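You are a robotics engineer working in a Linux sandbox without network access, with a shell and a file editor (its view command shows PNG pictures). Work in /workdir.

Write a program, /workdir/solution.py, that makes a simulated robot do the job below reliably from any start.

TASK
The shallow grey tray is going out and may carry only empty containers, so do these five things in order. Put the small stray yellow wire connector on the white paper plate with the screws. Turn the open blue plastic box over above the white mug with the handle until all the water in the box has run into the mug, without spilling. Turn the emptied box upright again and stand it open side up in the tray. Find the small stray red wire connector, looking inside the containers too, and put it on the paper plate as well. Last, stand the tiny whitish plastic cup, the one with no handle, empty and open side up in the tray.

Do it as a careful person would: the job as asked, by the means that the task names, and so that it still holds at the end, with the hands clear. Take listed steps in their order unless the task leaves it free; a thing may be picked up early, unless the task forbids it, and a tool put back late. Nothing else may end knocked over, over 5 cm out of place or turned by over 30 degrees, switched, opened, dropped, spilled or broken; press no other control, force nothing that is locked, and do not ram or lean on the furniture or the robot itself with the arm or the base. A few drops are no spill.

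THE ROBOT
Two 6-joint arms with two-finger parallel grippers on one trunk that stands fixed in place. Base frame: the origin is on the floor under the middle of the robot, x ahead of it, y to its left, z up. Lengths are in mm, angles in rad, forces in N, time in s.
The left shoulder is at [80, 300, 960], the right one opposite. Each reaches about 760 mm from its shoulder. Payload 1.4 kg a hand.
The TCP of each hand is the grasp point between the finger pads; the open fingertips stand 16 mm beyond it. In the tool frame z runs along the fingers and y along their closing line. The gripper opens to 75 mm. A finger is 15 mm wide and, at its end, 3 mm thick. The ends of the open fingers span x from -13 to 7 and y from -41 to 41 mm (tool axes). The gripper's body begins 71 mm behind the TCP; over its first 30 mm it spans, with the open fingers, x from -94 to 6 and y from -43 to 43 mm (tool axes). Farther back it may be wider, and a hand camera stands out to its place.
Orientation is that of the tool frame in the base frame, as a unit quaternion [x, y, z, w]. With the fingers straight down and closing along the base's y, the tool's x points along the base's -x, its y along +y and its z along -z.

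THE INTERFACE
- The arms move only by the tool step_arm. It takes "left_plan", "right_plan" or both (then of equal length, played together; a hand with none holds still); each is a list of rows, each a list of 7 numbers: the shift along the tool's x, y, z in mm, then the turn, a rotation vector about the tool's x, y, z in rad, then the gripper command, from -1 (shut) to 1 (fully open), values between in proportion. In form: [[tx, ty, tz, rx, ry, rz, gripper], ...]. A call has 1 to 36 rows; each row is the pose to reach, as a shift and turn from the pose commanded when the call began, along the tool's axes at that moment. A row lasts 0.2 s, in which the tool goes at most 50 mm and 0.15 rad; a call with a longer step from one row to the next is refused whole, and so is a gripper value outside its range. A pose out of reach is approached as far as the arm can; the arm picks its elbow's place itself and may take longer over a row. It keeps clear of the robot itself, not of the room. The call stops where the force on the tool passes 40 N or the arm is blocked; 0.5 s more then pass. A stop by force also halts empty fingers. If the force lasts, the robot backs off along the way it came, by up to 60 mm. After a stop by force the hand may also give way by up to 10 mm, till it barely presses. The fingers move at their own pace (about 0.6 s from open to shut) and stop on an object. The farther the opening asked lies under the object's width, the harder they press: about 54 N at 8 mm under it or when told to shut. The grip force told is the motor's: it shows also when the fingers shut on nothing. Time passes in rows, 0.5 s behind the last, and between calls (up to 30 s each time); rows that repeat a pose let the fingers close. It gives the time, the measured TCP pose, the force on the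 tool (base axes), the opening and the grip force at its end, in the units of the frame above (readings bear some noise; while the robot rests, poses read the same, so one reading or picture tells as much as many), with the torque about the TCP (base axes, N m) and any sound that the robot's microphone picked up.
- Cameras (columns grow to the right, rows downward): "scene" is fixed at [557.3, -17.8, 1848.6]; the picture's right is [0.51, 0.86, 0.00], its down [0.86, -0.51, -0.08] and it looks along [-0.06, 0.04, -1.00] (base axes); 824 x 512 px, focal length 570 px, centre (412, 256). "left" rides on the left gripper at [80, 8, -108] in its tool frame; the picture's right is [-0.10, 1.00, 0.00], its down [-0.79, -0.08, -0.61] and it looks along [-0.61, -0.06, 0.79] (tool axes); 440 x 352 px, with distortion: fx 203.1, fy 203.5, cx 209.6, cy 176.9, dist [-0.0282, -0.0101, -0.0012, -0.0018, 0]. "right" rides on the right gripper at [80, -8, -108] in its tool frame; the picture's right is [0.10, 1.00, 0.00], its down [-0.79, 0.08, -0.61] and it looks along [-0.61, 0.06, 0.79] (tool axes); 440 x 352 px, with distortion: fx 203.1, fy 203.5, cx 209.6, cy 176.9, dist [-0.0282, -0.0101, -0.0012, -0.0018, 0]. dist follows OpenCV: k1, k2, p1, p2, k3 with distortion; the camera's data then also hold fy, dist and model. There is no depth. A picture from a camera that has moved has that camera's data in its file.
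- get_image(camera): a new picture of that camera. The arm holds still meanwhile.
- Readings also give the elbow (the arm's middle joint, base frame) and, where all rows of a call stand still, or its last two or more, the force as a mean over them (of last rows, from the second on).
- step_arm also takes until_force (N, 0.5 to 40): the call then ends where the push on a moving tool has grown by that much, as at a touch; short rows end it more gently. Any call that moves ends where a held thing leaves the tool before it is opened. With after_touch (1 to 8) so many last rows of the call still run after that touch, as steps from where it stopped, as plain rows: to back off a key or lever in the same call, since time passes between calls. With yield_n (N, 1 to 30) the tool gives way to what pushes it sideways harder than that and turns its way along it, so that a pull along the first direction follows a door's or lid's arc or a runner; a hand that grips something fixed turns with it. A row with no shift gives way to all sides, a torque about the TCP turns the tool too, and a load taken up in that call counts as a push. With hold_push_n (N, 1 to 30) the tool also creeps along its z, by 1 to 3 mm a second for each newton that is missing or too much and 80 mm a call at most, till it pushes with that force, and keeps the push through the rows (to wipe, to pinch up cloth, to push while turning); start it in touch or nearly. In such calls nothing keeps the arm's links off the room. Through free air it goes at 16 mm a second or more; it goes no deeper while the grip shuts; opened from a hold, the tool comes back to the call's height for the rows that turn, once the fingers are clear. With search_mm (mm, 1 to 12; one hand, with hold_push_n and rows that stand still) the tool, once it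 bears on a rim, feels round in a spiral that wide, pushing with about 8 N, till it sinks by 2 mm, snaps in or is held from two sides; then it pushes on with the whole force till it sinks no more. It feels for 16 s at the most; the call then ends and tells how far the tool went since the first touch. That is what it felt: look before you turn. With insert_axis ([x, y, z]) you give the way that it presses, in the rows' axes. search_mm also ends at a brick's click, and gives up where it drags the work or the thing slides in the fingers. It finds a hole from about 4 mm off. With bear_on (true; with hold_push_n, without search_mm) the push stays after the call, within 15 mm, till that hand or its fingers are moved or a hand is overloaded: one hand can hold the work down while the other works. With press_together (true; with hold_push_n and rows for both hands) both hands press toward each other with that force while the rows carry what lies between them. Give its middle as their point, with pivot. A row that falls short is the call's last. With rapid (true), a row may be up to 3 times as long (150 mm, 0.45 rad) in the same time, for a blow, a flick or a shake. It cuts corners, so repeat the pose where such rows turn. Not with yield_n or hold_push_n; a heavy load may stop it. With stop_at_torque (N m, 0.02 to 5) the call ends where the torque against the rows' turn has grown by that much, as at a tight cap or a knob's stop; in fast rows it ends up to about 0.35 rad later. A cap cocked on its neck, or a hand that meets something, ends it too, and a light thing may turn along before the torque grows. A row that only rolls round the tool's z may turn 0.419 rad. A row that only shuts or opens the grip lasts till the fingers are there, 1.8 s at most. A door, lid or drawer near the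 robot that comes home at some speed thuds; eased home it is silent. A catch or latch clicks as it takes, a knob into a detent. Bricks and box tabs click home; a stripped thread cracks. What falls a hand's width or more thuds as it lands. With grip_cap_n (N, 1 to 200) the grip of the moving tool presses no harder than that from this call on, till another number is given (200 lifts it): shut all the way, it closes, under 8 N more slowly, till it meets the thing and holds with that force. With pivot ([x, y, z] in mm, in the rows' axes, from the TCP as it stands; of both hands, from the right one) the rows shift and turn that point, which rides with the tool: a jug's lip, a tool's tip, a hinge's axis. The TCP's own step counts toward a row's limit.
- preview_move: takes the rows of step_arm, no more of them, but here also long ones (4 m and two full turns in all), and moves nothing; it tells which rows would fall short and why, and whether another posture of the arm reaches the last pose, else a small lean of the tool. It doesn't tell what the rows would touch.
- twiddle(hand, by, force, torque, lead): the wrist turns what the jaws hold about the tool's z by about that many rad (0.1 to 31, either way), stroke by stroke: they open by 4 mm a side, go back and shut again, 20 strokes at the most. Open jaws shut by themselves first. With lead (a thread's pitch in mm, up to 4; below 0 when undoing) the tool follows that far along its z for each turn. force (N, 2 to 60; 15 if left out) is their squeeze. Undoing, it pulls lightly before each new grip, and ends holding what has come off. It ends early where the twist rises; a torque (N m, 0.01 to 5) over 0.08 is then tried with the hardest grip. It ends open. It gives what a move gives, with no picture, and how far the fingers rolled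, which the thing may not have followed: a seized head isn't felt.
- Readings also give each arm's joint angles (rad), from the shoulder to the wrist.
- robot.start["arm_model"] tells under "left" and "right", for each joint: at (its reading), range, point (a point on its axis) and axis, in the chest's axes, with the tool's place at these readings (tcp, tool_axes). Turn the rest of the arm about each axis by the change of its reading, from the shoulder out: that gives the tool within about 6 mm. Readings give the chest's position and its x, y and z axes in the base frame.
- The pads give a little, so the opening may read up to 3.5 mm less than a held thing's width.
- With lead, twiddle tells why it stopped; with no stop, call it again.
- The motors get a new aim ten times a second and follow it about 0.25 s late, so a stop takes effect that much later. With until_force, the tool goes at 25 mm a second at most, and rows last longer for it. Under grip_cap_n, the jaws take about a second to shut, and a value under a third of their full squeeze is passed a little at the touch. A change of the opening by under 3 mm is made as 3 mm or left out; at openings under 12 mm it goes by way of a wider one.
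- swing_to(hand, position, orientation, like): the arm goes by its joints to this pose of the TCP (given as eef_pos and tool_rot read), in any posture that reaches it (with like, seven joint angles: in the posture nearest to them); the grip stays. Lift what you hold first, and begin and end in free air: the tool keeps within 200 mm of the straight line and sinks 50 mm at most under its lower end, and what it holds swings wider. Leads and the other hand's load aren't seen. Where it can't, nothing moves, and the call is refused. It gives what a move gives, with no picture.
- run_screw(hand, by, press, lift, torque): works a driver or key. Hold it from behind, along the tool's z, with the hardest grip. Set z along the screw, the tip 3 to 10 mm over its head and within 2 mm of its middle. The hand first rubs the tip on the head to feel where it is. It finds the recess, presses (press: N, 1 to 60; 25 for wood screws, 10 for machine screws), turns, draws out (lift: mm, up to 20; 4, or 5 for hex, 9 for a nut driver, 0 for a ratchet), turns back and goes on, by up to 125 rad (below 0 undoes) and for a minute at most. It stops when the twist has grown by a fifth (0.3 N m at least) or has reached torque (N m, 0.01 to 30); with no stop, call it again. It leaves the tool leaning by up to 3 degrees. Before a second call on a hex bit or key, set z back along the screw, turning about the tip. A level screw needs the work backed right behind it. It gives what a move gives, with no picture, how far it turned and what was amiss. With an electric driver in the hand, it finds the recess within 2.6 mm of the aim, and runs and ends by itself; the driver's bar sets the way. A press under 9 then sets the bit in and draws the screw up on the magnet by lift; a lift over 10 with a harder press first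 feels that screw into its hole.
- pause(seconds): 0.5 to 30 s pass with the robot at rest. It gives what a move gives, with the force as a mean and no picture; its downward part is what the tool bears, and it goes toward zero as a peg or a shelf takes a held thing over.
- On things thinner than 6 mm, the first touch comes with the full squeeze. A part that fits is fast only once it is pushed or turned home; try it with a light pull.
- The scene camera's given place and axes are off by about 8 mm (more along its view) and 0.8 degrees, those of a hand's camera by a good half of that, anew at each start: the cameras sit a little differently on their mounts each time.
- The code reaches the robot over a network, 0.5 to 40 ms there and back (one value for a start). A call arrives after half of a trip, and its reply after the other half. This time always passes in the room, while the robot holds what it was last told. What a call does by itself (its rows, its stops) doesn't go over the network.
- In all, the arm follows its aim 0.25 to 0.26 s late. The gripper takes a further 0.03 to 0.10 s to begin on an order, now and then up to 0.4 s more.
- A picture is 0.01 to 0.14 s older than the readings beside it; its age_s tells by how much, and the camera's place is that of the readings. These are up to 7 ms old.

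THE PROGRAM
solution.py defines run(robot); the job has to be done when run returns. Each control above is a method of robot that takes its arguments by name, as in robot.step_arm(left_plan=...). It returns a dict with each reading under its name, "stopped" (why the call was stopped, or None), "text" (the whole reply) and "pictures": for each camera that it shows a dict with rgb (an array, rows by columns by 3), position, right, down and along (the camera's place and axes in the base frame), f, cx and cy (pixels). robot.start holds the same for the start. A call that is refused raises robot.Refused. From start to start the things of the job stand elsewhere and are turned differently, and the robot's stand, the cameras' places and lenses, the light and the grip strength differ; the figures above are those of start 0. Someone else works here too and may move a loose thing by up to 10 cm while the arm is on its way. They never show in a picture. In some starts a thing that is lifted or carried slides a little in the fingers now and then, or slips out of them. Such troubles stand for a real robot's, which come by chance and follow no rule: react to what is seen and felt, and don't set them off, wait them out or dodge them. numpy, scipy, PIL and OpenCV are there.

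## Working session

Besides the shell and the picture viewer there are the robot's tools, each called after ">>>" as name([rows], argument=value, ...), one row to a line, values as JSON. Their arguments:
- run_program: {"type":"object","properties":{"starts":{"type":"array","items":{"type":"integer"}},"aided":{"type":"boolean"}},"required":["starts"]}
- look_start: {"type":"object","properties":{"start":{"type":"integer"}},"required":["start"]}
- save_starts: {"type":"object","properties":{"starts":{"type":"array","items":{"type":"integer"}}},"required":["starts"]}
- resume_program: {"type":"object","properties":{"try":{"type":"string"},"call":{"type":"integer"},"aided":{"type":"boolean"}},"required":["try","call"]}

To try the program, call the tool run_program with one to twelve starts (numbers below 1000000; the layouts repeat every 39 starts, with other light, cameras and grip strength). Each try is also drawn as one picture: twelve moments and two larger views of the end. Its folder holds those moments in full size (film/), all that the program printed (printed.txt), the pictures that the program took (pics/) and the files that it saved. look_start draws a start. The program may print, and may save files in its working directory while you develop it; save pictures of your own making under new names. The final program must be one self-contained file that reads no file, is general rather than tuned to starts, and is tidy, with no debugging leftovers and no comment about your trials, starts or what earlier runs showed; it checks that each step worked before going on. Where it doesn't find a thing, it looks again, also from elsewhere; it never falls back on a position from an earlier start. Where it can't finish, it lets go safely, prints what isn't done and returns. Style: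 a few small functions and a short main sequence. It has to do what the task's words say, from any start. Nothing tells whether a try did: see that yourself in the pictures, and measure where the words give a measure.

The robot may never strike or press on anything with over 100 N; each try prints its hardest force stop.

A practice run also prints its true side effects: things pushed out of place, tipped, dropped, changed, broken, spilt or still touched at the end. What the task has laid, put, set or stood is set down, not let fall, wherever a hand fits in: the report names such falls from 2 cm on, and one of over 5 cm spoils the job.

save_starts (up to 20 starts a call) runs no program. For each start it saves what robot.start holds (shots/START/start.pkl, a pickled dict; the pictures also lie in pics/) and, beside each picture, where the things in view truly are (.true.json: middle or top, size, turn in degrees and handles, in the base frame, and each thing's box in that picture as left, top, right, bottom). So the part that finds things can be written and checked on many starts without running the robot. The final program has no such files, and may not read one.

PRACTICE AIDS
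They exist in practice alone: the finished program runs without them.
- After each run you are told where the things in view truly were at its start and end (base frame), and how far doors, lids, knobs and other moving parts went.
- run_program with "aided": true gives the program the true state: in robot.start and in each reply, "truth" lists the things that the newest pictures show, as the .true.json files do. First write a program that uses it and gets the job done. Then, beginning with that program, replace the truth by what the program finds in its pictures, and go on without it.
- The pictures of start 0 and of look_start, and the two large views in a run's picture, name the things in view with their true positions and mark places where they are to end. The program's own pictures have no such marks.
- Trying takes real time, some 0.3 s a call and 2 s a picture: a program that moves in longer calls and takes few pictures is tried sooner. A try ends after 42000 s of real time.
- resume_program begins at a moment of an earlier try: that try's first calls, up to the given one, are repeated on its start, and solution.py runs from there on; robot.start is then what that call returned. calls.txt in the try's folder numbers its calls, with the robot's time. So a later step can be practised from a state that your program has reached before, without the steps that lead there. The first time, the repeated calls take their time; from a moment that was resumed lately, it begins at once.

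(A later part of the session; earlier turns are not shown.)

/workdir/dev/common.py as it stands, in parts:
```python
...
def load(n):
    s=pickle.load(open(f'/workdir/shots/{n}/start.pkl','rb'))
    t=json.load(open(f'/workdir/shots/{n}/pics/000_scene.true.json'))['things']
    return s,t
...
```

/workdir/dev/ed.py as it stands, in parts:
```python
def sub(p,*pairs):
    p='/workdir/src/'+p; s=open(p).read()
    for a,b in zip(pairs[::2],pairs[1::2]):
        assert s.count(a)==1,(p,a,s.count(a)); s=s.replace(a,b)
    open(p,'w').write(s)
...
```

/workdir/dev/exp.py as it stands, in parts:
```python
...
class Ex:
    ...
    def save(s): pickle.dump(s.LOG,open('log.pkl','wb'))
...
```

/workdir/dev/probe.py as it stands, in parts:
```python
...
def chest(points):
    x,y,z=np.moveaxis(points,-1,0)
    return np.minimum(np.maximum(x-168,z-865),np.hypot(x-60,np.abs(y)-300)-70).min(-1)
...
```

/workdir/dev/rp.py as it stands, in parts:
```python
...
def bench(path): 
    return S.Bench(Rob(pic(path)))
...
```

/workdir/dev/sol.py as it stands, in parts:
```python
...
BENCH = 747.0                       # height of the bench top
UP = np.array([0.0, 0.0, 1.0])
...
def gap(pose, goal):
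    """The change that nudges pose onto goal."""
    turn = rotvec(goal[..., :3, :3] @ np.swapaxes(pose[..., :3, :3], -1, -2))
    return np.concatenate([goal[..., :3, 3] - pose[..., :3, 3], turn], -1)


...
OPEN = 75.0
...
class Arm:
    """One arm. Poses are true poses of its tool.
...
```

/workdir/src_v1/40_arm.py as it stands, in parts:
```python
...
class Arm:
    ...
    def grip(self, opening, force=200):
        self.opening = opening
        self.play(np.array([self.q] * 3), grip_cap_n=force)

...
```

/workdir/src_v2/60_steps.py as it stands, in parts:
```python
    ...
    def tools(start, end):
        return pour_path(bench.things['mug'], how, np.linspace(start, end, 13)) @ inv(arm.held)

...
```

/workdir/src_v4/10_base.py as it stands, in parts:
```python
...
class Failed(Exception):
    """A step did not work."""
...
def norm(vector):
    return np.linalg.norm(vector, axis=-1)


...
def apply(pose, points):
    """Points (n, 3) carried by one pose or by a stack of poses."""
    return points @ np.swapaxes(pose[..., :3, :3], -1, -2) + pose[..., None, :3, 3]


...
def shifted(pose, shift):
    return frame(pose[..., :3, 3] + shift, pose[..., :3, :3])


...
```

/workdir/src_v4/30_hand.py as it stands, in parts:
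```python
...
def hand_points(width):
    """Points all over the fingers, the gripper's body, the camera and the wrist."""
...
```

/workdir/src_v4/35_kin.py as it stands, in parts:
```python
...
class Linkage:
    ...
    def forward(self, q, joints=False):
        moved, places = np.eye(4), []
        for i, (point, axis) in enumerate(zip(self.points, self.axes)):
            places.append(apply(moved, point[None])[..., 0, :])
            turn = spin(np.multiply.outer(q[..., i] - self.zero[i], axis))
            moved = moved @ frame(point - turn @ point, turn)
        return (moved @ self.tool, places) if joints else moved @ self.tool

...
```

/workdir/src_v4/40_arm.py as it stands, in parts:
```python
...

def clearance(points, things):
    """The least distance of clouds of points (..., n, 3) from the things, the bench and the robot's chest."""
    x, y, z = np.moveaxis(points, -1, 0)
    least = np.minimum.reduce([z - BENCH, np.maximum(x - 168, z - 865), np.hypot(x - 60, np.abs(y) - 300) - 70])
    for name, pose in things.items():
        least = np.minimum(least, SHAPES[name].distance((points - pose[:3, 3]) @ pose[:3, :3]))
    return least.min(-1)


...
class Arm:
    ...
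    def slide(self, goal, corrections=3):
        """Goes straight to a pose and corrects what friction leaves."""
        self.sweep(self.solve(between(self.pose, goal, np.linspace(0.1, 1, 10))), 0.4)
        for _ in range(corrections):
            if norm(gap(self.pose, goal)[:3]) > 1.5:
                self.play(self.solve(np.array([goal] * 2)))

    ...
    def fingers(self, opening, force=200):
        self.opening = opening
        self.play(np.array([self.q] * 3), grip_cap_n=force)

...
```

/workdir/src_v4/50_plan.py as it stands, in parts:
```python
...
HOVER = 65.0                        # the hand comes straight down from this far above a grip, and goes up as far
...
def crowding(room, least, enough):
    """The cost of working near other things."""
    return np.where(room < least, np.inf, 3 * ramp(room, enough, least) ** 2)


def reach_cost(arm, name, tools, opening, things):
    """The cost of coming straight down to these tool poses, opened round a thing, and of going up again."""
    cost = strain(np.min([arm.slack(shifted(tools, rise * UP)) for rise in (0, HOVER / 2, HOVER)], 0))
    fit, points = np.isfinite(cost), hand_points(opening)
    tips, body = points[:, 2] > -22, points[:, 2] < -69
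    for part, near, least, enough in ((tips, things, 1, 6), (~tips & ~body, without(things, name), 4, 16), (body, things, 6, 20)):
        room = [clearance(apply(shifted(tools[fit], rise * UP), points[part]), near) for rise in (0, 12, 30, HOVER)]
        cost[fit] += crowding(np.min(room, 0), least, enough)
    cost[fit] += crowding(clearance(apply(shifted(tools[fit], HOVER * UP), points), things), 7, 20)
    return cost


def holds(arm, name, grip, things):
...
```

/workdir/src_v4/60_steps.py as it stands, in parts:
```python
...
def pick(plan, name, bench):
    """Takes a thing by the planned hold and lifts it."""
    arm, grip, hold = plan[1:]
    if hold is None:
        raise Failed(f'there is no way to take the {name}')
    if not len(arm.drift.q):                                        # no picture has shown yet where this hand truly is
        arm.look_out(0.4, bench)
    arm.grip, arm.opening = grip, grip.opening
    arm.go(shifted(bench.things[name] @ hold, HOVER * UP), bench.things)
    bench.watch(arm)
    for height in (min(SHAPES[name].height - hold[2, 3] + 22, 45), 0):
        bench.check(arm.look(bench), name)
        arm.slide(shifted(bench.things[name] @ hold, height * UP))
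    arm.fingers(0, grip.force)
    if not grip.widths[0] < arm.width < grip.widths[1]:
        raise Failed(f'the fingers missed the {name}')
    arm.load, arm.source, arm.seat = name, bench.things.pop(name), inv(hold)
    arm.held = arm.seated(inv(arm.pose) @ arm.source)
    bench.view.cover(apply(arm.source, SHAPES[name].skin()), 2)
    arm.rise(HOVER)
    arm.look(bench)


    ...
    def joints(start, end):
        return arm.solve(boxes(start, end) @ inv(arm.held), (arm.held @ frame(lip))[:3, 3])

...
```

```bash
cd /workdir/dev; python3 - <<'E'
import pickle,numpy as np,sol as S
np.set_printoptions(precision=0,suppress=True,linewidth=200)
O=pickle.load(open('/workdir/runs/025_start0/probe.pkl','rb'))
O.sort(key=lambda o:o[2])
bad=[o for o in O if 'every row' not in o[3]]
print(len(bad))
for T,w,c,t in bad:
    W=S.apply(T,S.hand_points(w)); x,y,z=W.T; d=np.maximum(x-168,z-865); i=d.argmin()
    print('%.0f'%c,w,W[i],S.hand_points(w)[i],t[:170].replace('\n',' '))
print([round(o[2]) for o in O if 'every row' in o[3]][:60])
E
```

```text
32
-8 25 [160.  -6. 850.] [-90.  38. -62.] right hand would fall short: row 8, 9 (row 8: the arm would meet the robot's body; short by 10.0 mm and 0.0 rad; no clear posture reaches the last pose from here; it does
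-5 25 [153.  59. 860.] [ 106.  -20. -140.] right hand would fall short: row 9 (row 9: the arm would meet the robot's body; short by 11.0 mm and 0.0 rad; no clear posture reaches the last pose from here; it does wi
-4 69 [ 147. -210.  861.] [-90.  60. -62.] right hand would fall short: row 9 (row 9: the arm would meet the robot's body; short by 16.0 mm and 0.0 rad; no clear posture reaches the last pose from here; it does wi
-4 25 [164. -61. 860.] [-90.  38. -62.] right hand would fall short: row 9 (row 9: the arm would meet the robot's body; short by 39.0 mm and 0.0 rad; no clear posture reaches the last pose from here; it does wi
-4 25 [157. -56. 861.] [-90.  38. -62.] right hand would fall short: row 9 (row 9: the arm would meet the robot's body; short by 33.0 mm and 0.0 rad; no clear posture reaches the last pose from here; it does wi
-4 25 [164.  12. 835.] [ 106.  -20. -104.] right hand would fall short: row 9 (row 9: the arm would meet the robot's body; short by 4.0 mm and 0.0 rad; no clear posture reaches the last pose from here; it does wit
-4 69 [ 164. -116.  857.] [-90.  60. -62.] right hand would fall short: row 9 (row 9: the arm would meet the robot's body; short by 12.0 mm and 0.0 rad; no clear posture reaches the last pose from here; it does wi
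-4 25 [ 164. -233.  851.] [-58.  38. -58.] right hand would fall short: row 8, 9 (row 8: the arm would meet the robot's body; short by 14.0 mm and 0.0 rad; no clear posture reaches the last pose from here; it does
-2 25 [166.   2. 857.] [-90.  38. -62.] right hand would fall short: row 9 (row 9: the arm would meet the robot's body; short by 30.0 mm and 0.0 rad; no clear posture reaches the last pose from here; it does wi
-2 25 [ 166. -103.  851.] [-94.  38. -72.] right hand would fall short: row 9 (row 9: the arm would meet the robot's body; short by 31.0 mm and 0.0 rad; no clear posture reaches the last pose from here; it does wi
-2 25 [ 136. -153.  863.] [ 106.   20. -104.] right hand would fall short: row 9 (row 9: the arm would meet the robot's body; short by 11.0 mm and 0.0 rad; no clear posture reaches the last pose from here; it does wi
-1 25 [ 152. -117.  864.] [-90.  38. -62.] right hand would fall short: row 9 (row 9: the arm would meet the robot's body; short by 28.0 mm and 0.0 rad; no clear posture reaches the last pose from here; it does wi
-0 25 [ 157. -149.  865.] [ -94.   50. -110.] right hand would fall short: row 8, 9 (row 8: the arm would meet the robot's body; short by 23.0 mm and 0.0 rad; no clear posture reaches the last pose from here; it does
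0 25 [ 168. -194.  850.] [-94.  38. -72.] right hand would fall short: row 9 (row 9: the arm would meet the robot's body; short by 28.0 mm and 0.0 rad; no clear posture reaches the last pose from here; it does wi
1 25 [169. -60. 866.] [-94.  38. -72.] right hand would fall short: row 9 (row 9: the arm would meet the robot's body; short by 17.0 mm and 0.0 rad; no clear posture reaches the last pose from here; it does wi
2 25 [ 170. -204.  850.] [-94.  38. -72.] right hand would fall short: row 9 (row 9: the arm would meet the robot's body; short by 33.0 mm and 0.0 rad; no clear posture reaches the last pose from here; it does wi
2 25 [167. -81. 867.] [   6.   50. -110.] right hand would fall short: row 8, 9 (row 8: the arm would meet the robot's body; short by 6.0 mm and 0.0 rad; no clear posture reaches the last pose from here; it does 
2 25 [166. -92. 867.] [   6.   50. -110.] right hand would fall short: row 8, 9 (row 8: the arm would meet the robot's body; short by 9.0 mm and 0.0 rad; no clear posture reaches the last pose from here; it does 
4 25 [ 172. -114.  861.] [-94.  38. -72.] right hand would fall short: row 9 (row 9: the arm would meet the robot's body; short by 28.0 mm and 0.0 rad; no clear posture reaches the last pose from here; it does wi
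8 25 [ 176. -260.  854.] [   6.   50. -110.] right hand would fall short: row 8, 9 (row 8: the arm would meet the robot's body; short by 19.0 mm and 0.0 rad; no clear posture reaches the last pose from here; it does
10 25 [ 178. -147.  867.] [-94.  38. -72.] right hand would fall short: row 9 (row 9: the arm would meet the robot's body; short by 17.0 mm and 0.0 rad; no clear posture reaches the last pose from here; it does wi
10 25 [ 172. -166.  875.] [-90.  38. -62.] right hand would fall short: row 9 (row 9: the arm would meet the robot's body; short by 32.0 mm and 0.0 rad; no clear posture reaches the last pose from here; it does wi
10 25 [ 178. -323.  870.] [ 106.   20. -140.] right hand would fall short: row 9 (row 9: the arm would meet the robot's body; short by 29.0 mm and 0.0 rad; no clear posture reaches the last pose from here; it does wi
11 25 [ 179. -196.  876.] [-94.  38. -72.] right hand would fall short: row 9 (row 9: the arm would meet the robot's body; short by 7.0 mm and 0.0 rad; no clear posture reaches the last pose from here; it does wit
12 25 [180. -19. 844.] [-94.  38. -72.] right hand would fall short: row 9 (row 9: the arm would meet the robot's body; short by 36.0 mm and 0.0 rad; no clear posture reaches the last pose from here; it does wi
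12 25 [ 180. -112.  852.] [-94.  38. -72.] right hand would fall short: row 9 (row 9: the arm would meet the robot's body; short by 22.0 mm and 0.0 rad; no clear posture reaches the last pose from here; it does wi
13 25 [ 181. -153.  851.] [ 10. -38. -62.] right hand would fall short: row 9 (row 9: the arm would meet the robot's body; short by 26.0 mm and 0.0 rad; no clear posture reaches the last pose from here; it does wi
13 25 [181. -39. 861.] [-94.  38. -72.] right hand would fall short: row 9 (row 9: the arm would meet the robot's body; short by 16.0 mm and 0.0 rad; no clear posture reaches the last pose from here; it does wi
14 25 [ 171. -317.  879.] [   6.   50. -110.] right hand would fall short: row 9 (row 9: the arm would meet the robot's body; short by 39.0 mm and 0.0 rad; no clear posture reaches the last pose from here; it does wi
16 25 [ 184. -236.  858.] [ 10. -38. -72.] right hand would fall short: row 9 (row 9: the arm would meet the robot's body; short by 23.0 mm and 0.0 rad; no clear posture reaches the last pose from here; it does wi
17 25 [ 185. -129.  860.] [-90.  38. -62.] right hand would fall short: row 9 (row 9: the arm would meet the robot's body; short by 7.0 mm and 0.0 rad; no clear posture reaches the last pose from here; it does wit
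20 25 [ 188. -260.  841.] [ 10. -38. -62.] right hand would fall short: row 9 (row 9: the arm would meet the robot's body; short by 21.0 mm and 0.0 rad; another posture of the arm reaches the last pose)
[-8, -8, -7, -7, -6, -6, -6, -6, -6, -4, -3, -3, -3, -3, -2, -2, -2, -2, -2, -1, -1, -1, 0, 1, 1, 1, 1, 2, 2, 2, 2, 3, 3, 4, 4, 4, 5, 5, 5, 5, 6, 6, 6, 7, 7, 7, 7, 8, 8, 8, 8, 8, 8, 8, 9, 9, 9, 9, 9, 9]
```

```bash
cd /workdir/dev; python3 - <<'E'
import pickle,numpy as np,sol as S
from probe import chest
O=pickle.load(open('/workdir/runs/025_start0/probe.pkl','rb'))
c=[(round(chest(S.apply(T,S.hand_points(75)))),'every row' in t,w) for T,w,_,t in O]
print('bad',sorted(a for a,ok,w in c if not ok))
print('ok',sorted(a for a,ok,w in c if ok)[:70])
E
cat dry2.py; sed -n 1,80p dry.py
```

```text
bad [-22, -20, -18, -15, -14, -14, -13, -13, -13, -12, -11, -10, -10, -10, -9, -9, -9, -9, -8, -8, -8, -7, -6, -6, -5, -5, -4, -4, -4, -4, -2, -1]
ok [-8, -8, -7, -7, -6, -6, -6, -6, -6, -6, -5, -5, -4, -4, -4, -3, -3, -3, -3, -3, -2, -2, -2, -2, -2, -2, -1, -1, -1, 0, 0, 1, 1, 1, 1, 1, 1, 2, 2, 2, 3, 3, 3, 4, 4, 4, 4, 5, 5, 5, 6, 6, 6, 6, 6, 6, 6, 7, 7, 7, 7, 7, 7, 7, 8, 8, 8, 8, 8, 8]
from dry import *
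def mover(seed,which):
    rg=np.random.default_rng(seed)
    def change(b):
        th=b.things; group={'cup':['cup','red'],'mug':['mug','handle'],'plate':['plate']}.get(which,[which])
        for _ in range(200):
            d=rg.uniform(30,100); a=rg.uniform(0,7); sh=np.array([d*np.cos(a),d*np.sin(a),0])
            new={g:shifted(th[g],sh) for g in group}; ok=True
            for g in group:
                P=apply(new[g],SHAPES[g].skin(40,3))
                for o in without(th,*group):
                    if SHAPES[o].distance(apply(inv(th[o]),P),hollow=False).min()<15: ok=False
                P[:,2]=BENCH
                if sample(b.top.astype(np.float32),b.ground.project(P)).mean()<0.97 or P[:,0].min()<270: ok=False
            if ok: th.update(new); CUR['line']+=' %s(%.0f,%.0f)'%(which,*new[which][:2,3]); return
    return change
if __name__=='__main__':
    for k in range(int(sys.argv[1]),int(sys.argv[2])):
        one(k%39,mover(k,['yellow','box','cup','mug','tray','plate','can'][k%7]))
"""kinematic dry run of the whole job on true poses"""
from plan_t import *
import sol as S, sys
OUT=[]
def play(arm,joints,**k):
    b=CUR['b']; T=arm.link.forward(joints); 
    CUR['rows']+=len(joints)
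    st=S.gap(np.r_[[arm.link.forward(arm.q)],T][:-1],T); assert S.norm(st[:,:3]).max()<48 and S.norm(st[:,3:]).max()<0.145,'step'
    arm.q=joints[-1].copy(); arm.read=T[-1]
    arm.width=arm.opening if arm.opening else np.mean(arm.grip.widths)
S.Arm.play=play
S.Arm.look=lambda arm,b: None
S.Bench.check=lambda *a: None
S.Bench.watch=S.Bench.survey=lambda *a: None
S.Bench.box_blueness=lambda b: 1
oldroute=S.Arm.route
def route(arm,goal,th):
    j=oldroute(arm,goal,th); way=arm.drift.pose(j); room=S.clearance(S.apply(way,arm.cloud()),th)
    far=(S.norm(way[:,:3,3]-way[0,:3,3])>40)&(S.norm(way[:,:3,3]-way[-1,:3,3])>40)
    m=room[far].min(initial=99)
    if m<20 or room.min()<10: CUR['line']+=' <room %.0f/%.0f ends %.0f %.0f>'%(m,room.min(),room[0],room[-1])
    return j
S.Arm.route=route
oldpick=S.pick
def pick(plan,name,b):
    CUR['line']+=' | %s%s %s %.1f'%(name[0],'W' if plan.grip is S.END_WALL else '',plan.arm.side[0].upper(),plan.cost)
    if plan.hold is not None: CUR['line']+=' l%.0f s%.2f'%(np.degrees(np.arcsin(plan.hold[2,0])),plan.arm.slack(b.things[name]@plan.hold))
    return oldpick(plan,name,b)
S.pick=pick
oldpour=S.pour
def pour(arm,b):
    c,how=S.best_pour(arm,S.inv(arm.held),b.things,0); T=S.pour_path(b.things['mug'],how,np.linspace(0,1,21))@S.inv(arm.held); q=arm.drift.joints(T)
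    CUR['line']+=' P %.1f s%.2f e%.0f j5 %.0f t%.0f'%(c,arm.slack(T).min(),np.degrees(q[:,2].min()),np.degrees(np.abs(q[:,4]-np.pi/2).max()),np.degrees(how[3]))
    return oldpour(arm,b)
S.pour=pour
CUR={}
def one(n,change=None):
    s,t=load(n); b=pickle.load(open(f'/tmp/B{n}.pkl','rb')); b0,L,Rr=get(n); b.things=b0.things; b.screws=b0.screws; b.unseen=set(); b.lying=set(); b.pours=b.turns=0; b.due=dict.fromkeys(S.GOALS,5); b.view=b.ground
    for a in (L,Rr): a.q=S.PARKED.copy()
    CUR.update(b=b,line='%2d'%n,rows=0); t0=time.time()
    if change: change(b)
    S.prepare=lambda robot:(b,[L,Rr])
    def pr(m):
        if 'done.' not in m: CUR['line']+=' !'+m[9:45]
    S.print=pr
    class Rob: Refused=KeyError
    S.run(Rob); print(CUR['line'][:420],'%.0fs'%(time.time()-t0),flush=True)
if __name__=='__main__':
    for n in map(int,sys.argv[1:]) if len(sys.argv)>1 else range(39): one(n)
```

```bash
cd /workdir/dev; python3 - <<'E'
from ed import *
sub('40_arm.py','''def clearance(points, things):
    """The least distance of clouds of points (..., n, 3) from the things, the bench and the robot's chest."""
    x, y, z = np.moveaxis(points, -1, 0)
    least = np.minimum.reduce([z - BENCH, np.maximum(x - 168, z - 865), np.hypot(x - 60, np.abs(y) - 300) - 70])
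''','''def from_trunk(points):
    """The distance of points from the robot's own trunk and shoulders."""
    x, y, z = np.moveaxis(points, -1, 0)
    return np.minimum(np.maximum(x - 168, z - 865), np.hypot(x - 60, np.abs(y) - 300) - 70)


def clearance(points, things):
    """The least distance of clouds of points (..., n, 3) from the things, the bench and the robot's trunk."""
    least = np.minimum(points[..., 2] - BENCH, from_trunk(points))
''')
sub('50_plan.py','''    cost[fit] += crowding(clearance(apply(shifted(tools[fit], HOVER * UP), points), things), 7, 20)
''','''    cost[fit] += crowding(clearance(apply(shifted(tools[fit], HOVER * UP), points), things), 7, 20)
    read = arm.link.forward(arm.drift.joints(tools[fit], exact=False))      # the robot shuns itself by its readings, as if open
    cost[fit] += crowding(from_trunk(apply(read, hand_points(OPEN))).min(-1), 2, 12)
''')
sub('60_steps.py','''        arm.slide(shifted(bench.things[name] @ hold, height * UP))
    arm.fingers(0, grip.force)
''','''        arm.slide(shifted(bench.things[name] @ hold, height * UP))
    if norm(gap(arm.pose, bench.things[name] @ hold)[:3]) > 7:
        raise Failed(f'the hand did not get down to the {name}')
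    arm.fingers(0, grip.force)
''')
E
cat ed.py; python3 build.py; (timeout 560 python3 sr.py 023)
```

```text
def sub(p,*pairs):
    p='/workdir/src/'+p; s=open(p).read()
    for a,b in zip(pairs[::2],pairs[1::2]):
        assert s.count(a)==1,(p,a,s.count(a)); s=s.replace(a,b)
    open(p,'w').write(s)
def cut(p,a,b,new):
    p='/workdir/src/'+p; s=open(p).read(); i=s.index(a); j=s.index(b,i) if b else len(s); open(p,'w').write(s[:i]+new+s[j:])
23_start4994 ['', 'yellow', 'box', 'red', 'cup', 'cup'] cup 0.34/0.52 blue 0.79
23_start4997 ['', 'yellow', '', 'box', 'red', 'cup'] cup 0.26/0.53 blue 1.00
23_start4999 ['', 'yellow', 'box', 'red'] cup 0.59/0.40 blue 0.97
23_start5001 ['', 'yellow', 'box', 'red', 'cup'] cup 0.36/0.51 blue 0.94
23_start5005 ['', 'yellow', 'box', 'red', 'cup'] cup 0.33/0.57 blue 0.75
23_start5009 ['', 'yellow', 'box', '', 'cup+red', 'cup'] cup 0.20/0.53 blue 0.99
23_start5013 ['', 'yellow', 'box', 'red', 'cup'] cup 0.31/0.52 blue 0.90
23_start5017 ['', 'yellow', 'box', 'red', 'cup'] cup 0.38/0.58 blue 1.00
23_start5020 ['', 'yellow', 'box', 'red', '', 'cup', 'cup'] cup 0.37/0.59 blue 0.94
23_start5023 ['', 'yellow', '', 'box', 'red', 'cup'] cup 0.36/0.51 blue 0.87
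23_start5025 ['', 'yellow', 'box', 'red', 'cup'] cup 0.27/0.57 blue 0.85
23_start5028 ['', 'yellow', '', 'box', 'red', 'cup'] cup 0.35/0.64 blue 1.00
```

```bash
cd /workdir; cat > dev/sheet.py <<'E'
import sys,glob
from PIL import Image, ImageDraw
d,a,b=sys.argv[1],int(sys.argv[2]),int(sys.argv[3])
fs=[f for f in sorted(glob.glob('/workdir/runs/%s/pics/*.png'%d)) if a<=int(f.split('/')[-1][:3])<=b]
W=Image.new('RGB',(400*4,280*((len(fs)+3)//4)))
for i,f in enumerate(fs):
    im=Image.open(f).convert('RGB')
    if 'scene' in f: im=im.crop((172,88,652,424))
    im=im.resize((400,280),Image.LANCZOS); ImageDraw.Draw(im).text((4,4),f.split('/')[-1][:-4],fill='yellow')
    W.paste(im,(400*(i%4),280*(i//4)))
W.save(sys.argv[4] if len(sys.argv)>4 else '/workdir/out/sheet.png')
E
for r in 5009 4994 5005; do echo $r; ls runs/023_start$r/pics/*.png | xargs -n1 basename | sed 's/.png//' | tr '\n' ' '; echo; done
```

```text
5009
000_left 000_right 000_scene 001_left 003_left 006_left 007_right 009_right 012_right 013_scene 014_scene 017_scene 018_right 020_right 029_right 031_scene 032_right 035_right 042_scene 045_scene 046_left 049_left 055_left 059_scene 060_left 062_left 065_left 067_left 070_left 072_left 078_left 080_scene 081_left 084_left 091_scene 094_scene 095_right 097_scene 099_scene 100_right 103_right 111_right 113_scene 114_right 116_right 122_scene 124_scene 125_right 130_right 136_right 138_scene 139_right 142_right 148_scene 
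4994
000_left 000_right 000_scene 001_left 003_left 006_left 007_right 009_right 012_right 013_scene 014_scene 017_scene 018_right 021_right 030_right 032_scene 033_right 036_right 043_scene 046_scene 047_left 053_left 061_left 065_scene 066_left 068_left 071_left 073_left 076_left 078_left 084_left 086_scene 087_left 089_left 095_scene 098_scene 099_right 104_right 110_right 113_scene 114_right 117_right 123_scene 125_scene 126_right 128_scene 130_scene 131_right 133_right 137_right 140_scene 141_right 144_right 150_scene 
5005
000_left 000_right 000_scene 001_left 003_left 006_left 007_right 009_right 012_right 013_scene 014_scene 017_scene 018_right 024_right 030_right 033_scene 034_right 037_right 044_scene 047_scene 048_left 053_left 062_left 067_scene 068_left 070_left 073_left 075_left 078_left 080_left 086_left 090_scene 091_left 093_scene 097_scene 098_left 101_left 107_scene 110_scene 111_right 113_right 117_right 120_scene 121_right 124_right 130_scene 132_scene 133_right 135_right 139_right 142_scene 143_right 146_right 152_scene 
```

```bash
cd /workdir; python3 dev/sheet.py 023_start5009 91 97 out/a.png; python3 dev/sheet.py 023_start4994 123 128 out/b.png; python3 dev/sheet.py 023_start5005 90 97 out/c.png; python3 - <<'E'
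from PIL import Image
W=Image.new('RGB',(1600,840))
for i,n in enumerate('abc'): W.paste(Image.open('/workdir/out/%s.png'%n),(0,280*i))
W.save('/workdir/out/sheet.png')
E
```

```text
(no output)
```

View /workdir/out/sheet.png

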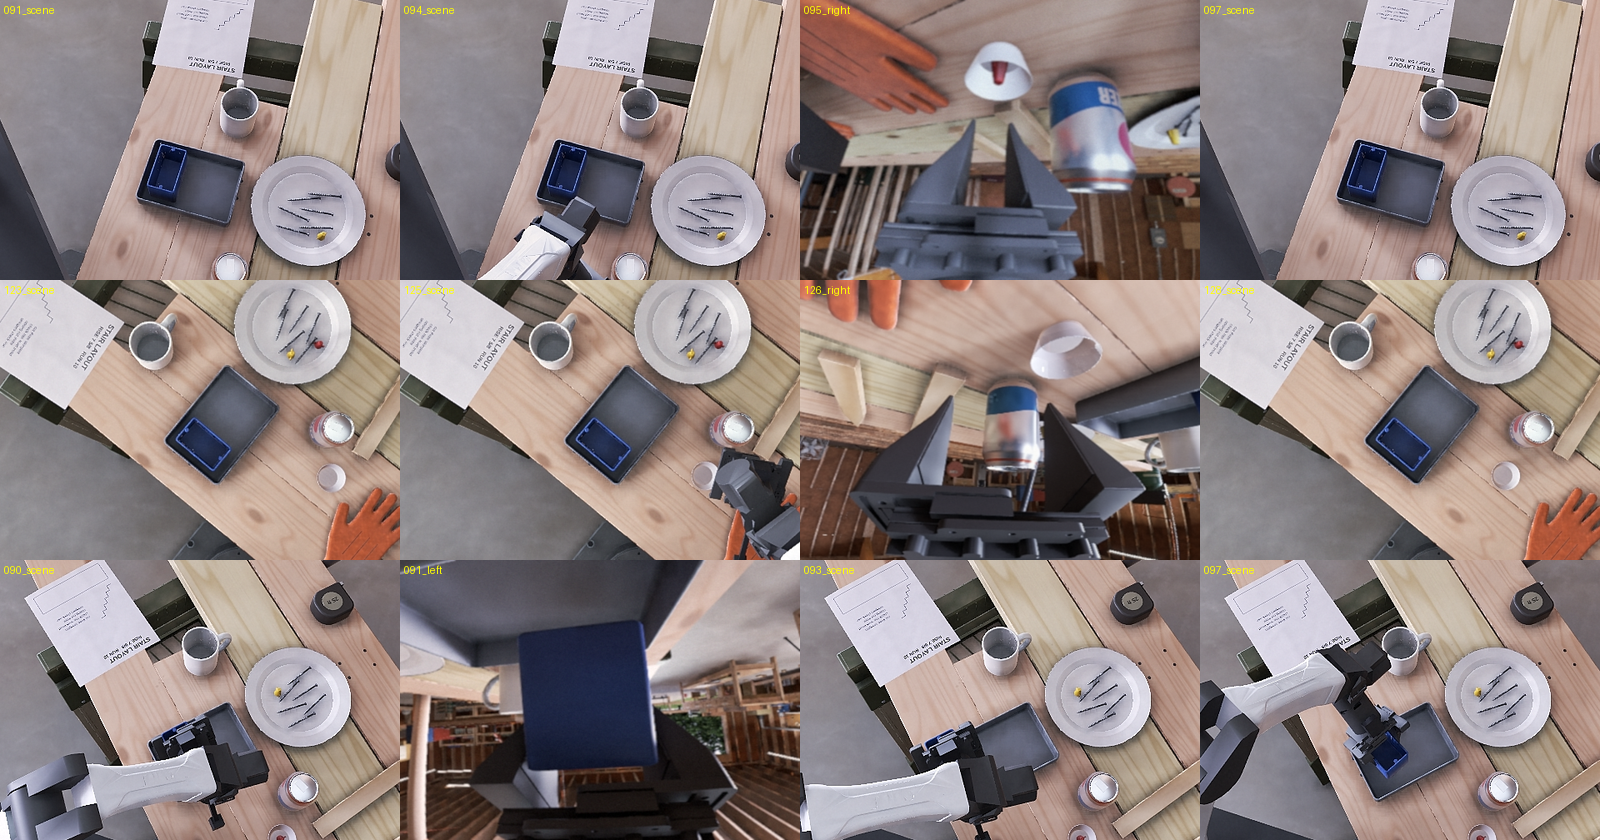

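```bash
cd /workdir/dev; ls /tmp/B*.pkl | wc -l; export OMP_NUM_THREADS=1; (timeout 560 python3 dry.py $(seq 0 19) > /tmp/d1.txt &) ; timeout 560 python3 dry.py $(seq 20 38) > /tmp/d2.txt; sleep 15; cat /tmp/d1.txt /tmp/d2.txt | cut -c1-230
```

```text
39
 0 | y R 1.3 l-36 s0.45 | b L 2.6 l-50 s0.90 P 1.3 s0.13 e55 j5 67 t115 | r R 2.1 l-28 s0.17 | c R 0.7 l6 s0.21 6s
 1 | y R 1.2 l-36 s0.66 | bW L 1.7 l-25 s0.27 | b L 3.6 l-50 s0.85 P 2.3 s0.07 e48 j5 69 t115 | r R 2.5 l-28 s0.39 | c R 0.5 l6 s0.21 7s
 2 | y R 2.5 l-36 s0.31 | bW L 1.9 l-25 s0.33 | b L 2.8 l-50 s0.99 P 1.7 s0.12 e62 j5 72 t115 | r R 4.7 l-36 s0.69 | c R 0.5 l-30 s0.62 5s
 3 | y R 0.6 l-36 s0.73 | b L 1.8 l-50 s0.62 P 0.9 s0.15 e63 j5 71 t115 | r R 1.5 l-24 s0.58 | c R 0.4 l0 s0.33 7s
 4 | y R 0.4 l-24 s0.38 | b L 1.8 l-50 s0.41 P 0.8 s0.18 e79 j5 69 t115 | r R 1.4 l-32 s0.37 | c R 1.3 l0 s0.43 7s
 5 | y R 1.7 l-36 s0.43 | b L 1.9 l-50 s0.64 P 0.9 s0.21 e69 j5 67 t115 | r R 3.3 l-36 s0.68 | c R 1.2 l0 s0.34 6s
 6 | y R 2.0 l-36 s0.44 | b L 1.9 l-50 s0.56 P 0.9 s0.19 e62 j5 68 t115 | r R 3.1 l-36 s0.48 | c R 1.2 l0 s0.34 6s
 7 | y R 0.6 l-36 s0.71 | b L 4.3 l-40 s0.75 P 3.2 s0.18 e61 j5 64 t105 | r R 1.7 l-24 s0.52 | c R 0.4 l0 s0.33 7s
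 8 | y R 1.4 l-36 s0.29 | b L 3.1 l-50 s0.93 P 1.9 s0.11 e64 j5 73 t115 | r R 2.0 l-28 s0.59 | c R 0.7 l6 s0.21 6s
 9 | y R 1.9 l-36 s0.28 | b L 1.7 l-50 s0.88 P 0.8 s0.19 e62 j5 68 t115 | r R 2.5 l-32 s0.71 | c R 1.2 l0 s0.34 6s
10 | y R 0.6 l-36 s0.72 | b L 1.8 l-50 s0.61 P 0.8 s0.20 e64 j5 68 t115 | r R 1.8 l-24 s0.52 | c R 0.4 l0 s0.33 7s
11 | y R 2.5 l-36 s0.43 | b L 3.5 l-50 s0.91 P 2.5 s0.08 e62 j5 75 t115 | r R 4.9 l-36 s0.72 | c R 0.5 l-30 s0.69 5s
12 | y R 0.6 l-36 s0.73 | b L 1.9 l-50 s0.65 P 0.8 s0.16 e62 j5 70 t115 | r R 1.9 l-28 s0.57 | c R 0.4 l6 s0.39 7s
13 | y R 0.4 l-24 s0.72 | b L 2.4 l-50 s0.21 P 1.1 s0.14 e57 j5 67 t115 | r R 1.1 l-32 s0.37 | c R 1.2 l0 s0.43 7s
14 | y R 0.6 l-36 s0.42 | b L 7.2 l-50 s0.57 P 4.7 s0.06 e46 j5 72 t115 | r R 1.9 l-28 s0.57 | c R 0.4 l0 s0.33 7s
15 | y R 1.1 l-36 s0.45 | b L 3.5 l-50 s1.00 P 2.5 s0.08 e67 j5 75 t115 | r R 2.0 l-28 s0.59 | c R 0.5 l6 s0.21 7s
16 | y R 0.4 l-24 s0.72 | b L 3.9 l-50 s0.44 P 1.2 s0.17 e65 j5 70 t115 | r R 1.5 l-32 s0.41 | c R 1.2 l0 s0.43 8s
17 | y R 1.2 l-36 s0.71 | b L 3.4 l-50 s0.53 P 2.4 s0.09 e66 j5 74 t115 | r R 2.2 l-28 s0.68 | c R 0.6 l6 s0.21 7s
18 | y R 0.6 l-36 s0.74 | b L 1.8 l-50 s0.86 P 0.9 s0.15 e58 j5 70 t115 | r R 1.7 l-24 s0.52 | c R 0.4 l6 s0.39 7s
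19 | y R 0.5 l-32 s0.90 | b L 2.8 l-50 s0.57 P 0.9 s0.20 e65 j5 68 t115 | r R 1.4 l-24 s0.53 | c R 0.6 l6 s0.15 8s
20 | y R 1.6 l-36 s0.44 | b L 1.8 l-50 s0.91 P 0.9 s0.19 e69 j5 68 t115 | r R 2.3 l-32 s0.71 | c R 1.2 l0 s0.34 5s
21 | y R 0.4 l-24 s0.69 | b L 3.1 l-50 s0.57 P 0.8 s0.16 e72 j5 70 t115 | r R 1.4 l-20 s0.42 | c R 1.3 l0 s0.43 8s
22 | y R 0.6 l-36 s0.56 | b L 1.9 l-50 s0.59 P 0.8 s0.17 e65 j5 70 t115 | r R 2.1 l-24 s0.52 | c R 0.5 l0 s0.33 6s
23 | y R 0.6 l-36 s0.71 | b L 1.8 l-50 s0.58 P 0.9 s0.19 e74 j5 66 t115 | r R 2.0 l-28 s0.47 | c R 0.4 l0 s0.33 8s
24 | y R 1.9 l-36 s0.44 | b L 3.5 l-50 s0.43 P 1.2 s0.13 e56 j5 66 t115 | r R 3.1 l-36 s0.48 | c R 1.2 l0 s0.34 6s
25 | y R 0.4 l-24 s0.72 | b L 3.9 l-50 s0.60 P 1.3 s0.16 e72 j5 66 t115 | r R 1.2 l-32 s0.37 | c R 1.2 l0 s0.43 8s
26 | y R 0.6 l-36 s0.26 | b L 4.0 l-50 s0.52 P 1.3 s0.16 e70 j5 66 t115 | r R 1.4 l-24 s0.52 | c R 0.4 l0 s0.33 8s
27 | y R 2.5 l-36 s0.40 | bW L 5.0 l-45 s0.29 | b L 2.8 l-50 s0.93 P 1.9 s0.11 e65 j5 73 t115 | r R 4.9 l-36 s0.72 | c R 0.5 l-30 s0.59 5s
28 | y R 0.4 l-24 s0.69 | b L 1.8 l-50 s0.79 P 0.8 s0.17 e61 j5 69 t115 | r R 1.2 l-32 s0.27 | c R 1.3 l0 s0.43 7s
29 | y R 0.6 l-36 s0.38 | b L 1.9 l-50 s0.54 P 1.0 s0.17 e72 j5 66 t115 | r R 2.2 l-24 s0.58 | c R 0.4 l6 s0.39 8s
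30 | y R 0.4 l-28 s0.52 | b L 4.3 l-50 s0.17 P 1.7 s0.12 e74 j5 72 t115 | r R 1.8 l-20 s0.49 | c R 0.5 l6 s0.15 8s
31 | y R 0.6 l-36 s0.66 | b L 1.9 l-50 s0.53 P 0.9 s0.17 e68 j5 66 t115 | r R 1.9 l-24 s0.58 | c R 0.5 l6 s0.39 7s
32 | y R 0.6 l-36 s0.42 | b L 2.0 l-50 s0.84 P 1.1 s0.13 e62 j5 72 t115 | r R 1.9 l-24 s0.58 | c R 0.4 l0 s0.33 7s
33 | y R 2.6 l-36 s0.43 | b L 2.9 l-50 s0.28 P 2.0 s0.11 e53 j5 73 t115 | r R 5.5 l-36 s0.73 | c R 0.5 l-30 s0.59 5s
34 | y R 0.4 l-24 s0.72 | b L 3.6 l-40 s0.18 P 3.2 s0.19 e63 j5 69 t105 | r R 1.3 l-32 s0.27 | c R 1.3 l0 s0.43 9s
35 | y R 1.2 l-36 s0.58 | b L 4.9 l-40 s0.56 P 3.6 s0.18 e61 j5 67 t105 | r R 2.3 l-28 s0.68 | c R 0.5 l6 s0.21 7s
36 | y R 0.6 l-36 s0.74 | b L 2.1 l-50 s0.64 P 0.8 s0.19 e64 j5 69 t115 | r R 1.8 l-24 s0.52 | c R 0.5 l0 s0.33 7s
37 | y R 0.6 l-36 s0.66 | bW L 1.1 l-15 s0.36 | b L 2.0 l-50 s0.78 P 0.9 s0.15 e58 j5 70 t115 | r R 1.7 l-24 s0.58 | c R 0.5 l6 s0.39 7s
38 | y R 1.8 l-36 s0.46 | b L 1.9 l-50 s0.85 P 0.9 s0.21 e73 j5 67 t115 | r R 2.7 l-32 s0.71 | c R 1.3 l0 s0.34 6s
```

```bash
cd /workdir/dev; sed -n 56,100p hooks.py; for d in ../runs/021_* ; do echo $d; grep -h -E "DROP|Setback|done" $d/trace.txt | cut -c1-110 | tr '\n' ';'; echo; done
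```

```text
    mode=open('/workdir/dev/MODE').read().split() if os.path.exists('/workdir/dev/MODE') else []
    if 'drop' in mode:
        oldsw=S.Arm.sweep; done=set(); rng=np.random.default_rng()
        def sweep(arm,joints,pace=1.0):
            b=STATE.get('bench')
            if arm.load in mode and arm.load not in done and len(joints)==41 and (arm.load!='box' or b.pours):
                done.add(arm.load); k=int(rng.integers(1,34)); oldsw(arm,joints[:k],pace); say('DROP',arm.load,r1((arm.pose@arm.held)[:3,3]),show=True)
                load,arm.load=arm.load,None; arm.fingers(min(75,arm.width+14)); arm.load=load; arm.fingers(0,arm.grip.force)
            return oldsw(arm,joints,pace)
        S.Arm.sweep=sweep
    if 'short' in mode:
        oldm=S.move
        def move(arms,name,bench):
            if name!='yellow': raise StopIteration
            return oldm(arms,name,bench)
        S.move=move
    if 'quiet' in mode:
        seen=set()
        def quiet(m): say(m,show=m not in seen); seen.add(m)
        S.quiet=quiet
../runs/021_start2000
23 39 DROP yellow (463 51 856);25 43 Setback: the yellow slipped out of the fingers.;102 202 DROP red (447 -162 944);104 206 Setback: the red slipped out of the fingers.;110 222 Setback: the red has moved.;112 229 Setback: there is no way to take the red.;113 229 Setback: there is no way to take the red.;114 229 Setback: there is no way to take the red.;115 229 Setback: there is no way to take the red.;116 229 Setback: there is no way to take the red.;117 229 Setback: there is no way to take the red.;118 229 Setback: there is no way to take the red.;119 229 Setback: there is no way to take the red.;120 229 Setback: there is no way to take the red.;121 229 Not done: the red to the plate; the cup to the tray.;
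../runs/021_start2003
24 43 DROP yellow (545 -35 888);26 46 Setback: the yellow slipped out of the fingers.;32 62 Setback: the yellow is not where it was.;37 79 Setback: the yellow has moved.;39 86 Setback: there is no way to take the yellow.;40 86 Setback: there is no way to take the yellow.;41 86 Setback: there is no way to take the yellow.;42 86 Setback: there is no way to take the yellow.;43 86 Setback: there is no way to take the yellow.;44 86 Setback: there is no way to take the yellow.;45 86 Setback: there is no way to take the yellow.;46 86 Setback: there is no way to take the yellow.;47 86 Setback: there is no way to take the yellow.;48 86 Setback: there is no way to take the yellow.;49 86 Setback: there is no way to take the yellow.;50 86 Not done: the yellow to the plate; the box to the tray; the red to the plate; the cup to the tray.;
../runs/021_start2006
26 44 DROP yellow (568 -136 878);28 48 Setback: the yellow slipped out of the fingers.;81 166 DROP red (483 -225 945);83 170 Setback: the red slipped out of the fingers.;100 208 Setback: the red is nowhere to be seen.;115 239 Setback: the red is nowhere to be seen.;121 252 Setback: there is no way to take the red.;164 338 DROP cup (431 -78 870);166 344 Setback: the cup slipped out of the fingers.;191 391 The job is done.;
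../runs/021_start2009
23 40 DROP yellow (513 6 884);25 44 Setback: the yellow slipped out of the fingers.;99 198 DROP red (532 -136 933);101 201 Setback: the red slipped out of the fingers.;138 270 DROP cup (352 -122 888);140 276 Setback: the cup slipped out of the fingers.;163 321 The job is done.;
../runs/021_start2012
26 45 DROP yellow (511 8 848);28 49 Setback: the yellow slipped out of the fingers.;34 67 Setback: the yellow has moved.;114 230 DROP red (361 -141 928);116 234 Setback: the red slipped out of the fingers.;119 240 Setback: there is no way to take the red.;120 240 Setback: there is no way to take the red.;121 240 Setback: there is no way to take the red.;122 240 Setback: there is no way to take the red.;123 240 Setback: there is no way to take the red.;124 240 Setback: there is no way to take the red.;125 240 Setback: there is no way to take the red.;126 240 Setback: there is no way to take the red.;127 240 Setback: there is no way to take the red.;128 240 Not done: the red to the plate; the cup to the tray.;
../runs/021_start2015
28 45 DROP yellow (436 19 842);30 49 Setback: the yellow slipped out of the fingers.;36 68 Setback: the yellow is not where it was.;115 229 DROP red (452 -148 928);117 233 Setback: the red slipped out of the fingers.;154 309 DROP cup (303 -153 892);156 315 Setback: the cup slipped out of the fingers.;183 374 The job is done.;
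../runs/021_start2018
26 45 DROP yellow (524 -44 849);28 48 Setback: the yellow slipped out of the fingers.;34 65 Setback: the yellow has moved.;36 73 Setback: there is no way to take the yellow.;37 73 Setback: there is no way to take the yellow.;38 73 Setback: there is no way to take the yellow.;39 73 Setback: there is no way to take the yellow.;40 73 Setback: there is no way to take the yellow.;41 73 Setback: there is no way to take the yellow.;42 73 Setback: there is no way to take the yellow.;43 73 Setback: there is no way to take the yellow.;44 73 Setback: there is no way to take the yellow.;45 73 Setback: there is no way to take the yellow.;46 73 Setback: there is no way to take the yellow.;47 73 Setback: there is no way to take the yellow.;48 73 Not done: the yellow to the plate; the box to the tray; the red to the plate; the cup to the tray.;
../runs/021_start2021
28 46 DROP yellow (498 -14 849);30 50 Setback: the yellow slipped out of the fingers.;36 68 Setback: the yellow has moved.;120 241 DROP red (502 -95 930);122 244 Setback: the red slipped out of the fingers.;135 274 DROP cup (366 -77 920);137 280 Setback: the cup slipped out of the fingers.;164 337 The job is done.;
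```

```bash
cd /workdir/dev; python3 - <<'E'
from ed import *
sub('50_plan.py','''    read = arm.link.forward(arm.drift.joints(tools[fit], exact=False))      # the robot shuns itself by its readings, as if open
''','''    read = arm.link.forward(arm.drift.joints(tools[fit], exact=False))  # the robot's own guard goes by readings and an open hand
''')
s=open('hooks.py').read()
s=s.replace("    if 'short' in mode:","""    if 'lift' in mode:
        oldr=S.Arm.rise; done=set(); rng=np.random.default_rng()
        def rise(arm,height):
            if arm.load in mode and arm.load not in done:
                done.add(arm.load); h=rng.uniform(4,35); oldr(arm,h); say('DROP',arm.load,'%.0f'%h,show=True)
                load,arm.load=arm.load,None; arm.fingers(min(75,arm.width+14)); oldr(arm,height-h); arm.load=load; arm.fingers(0,arm.grip.force)
            return oldr(arm,height)
        S.Arm.rise=rise
    if 'short' in mode:""")
open('hooks.py','w').write(s)
E
python3 build.py; echo "lift yellow red cup quiet" > MODE; cd ..; printf "import sys; sys.path.insert(0,'/workdir/dev')\nfrom harness import run\n" > solution.py
```

```text
(no output)
```

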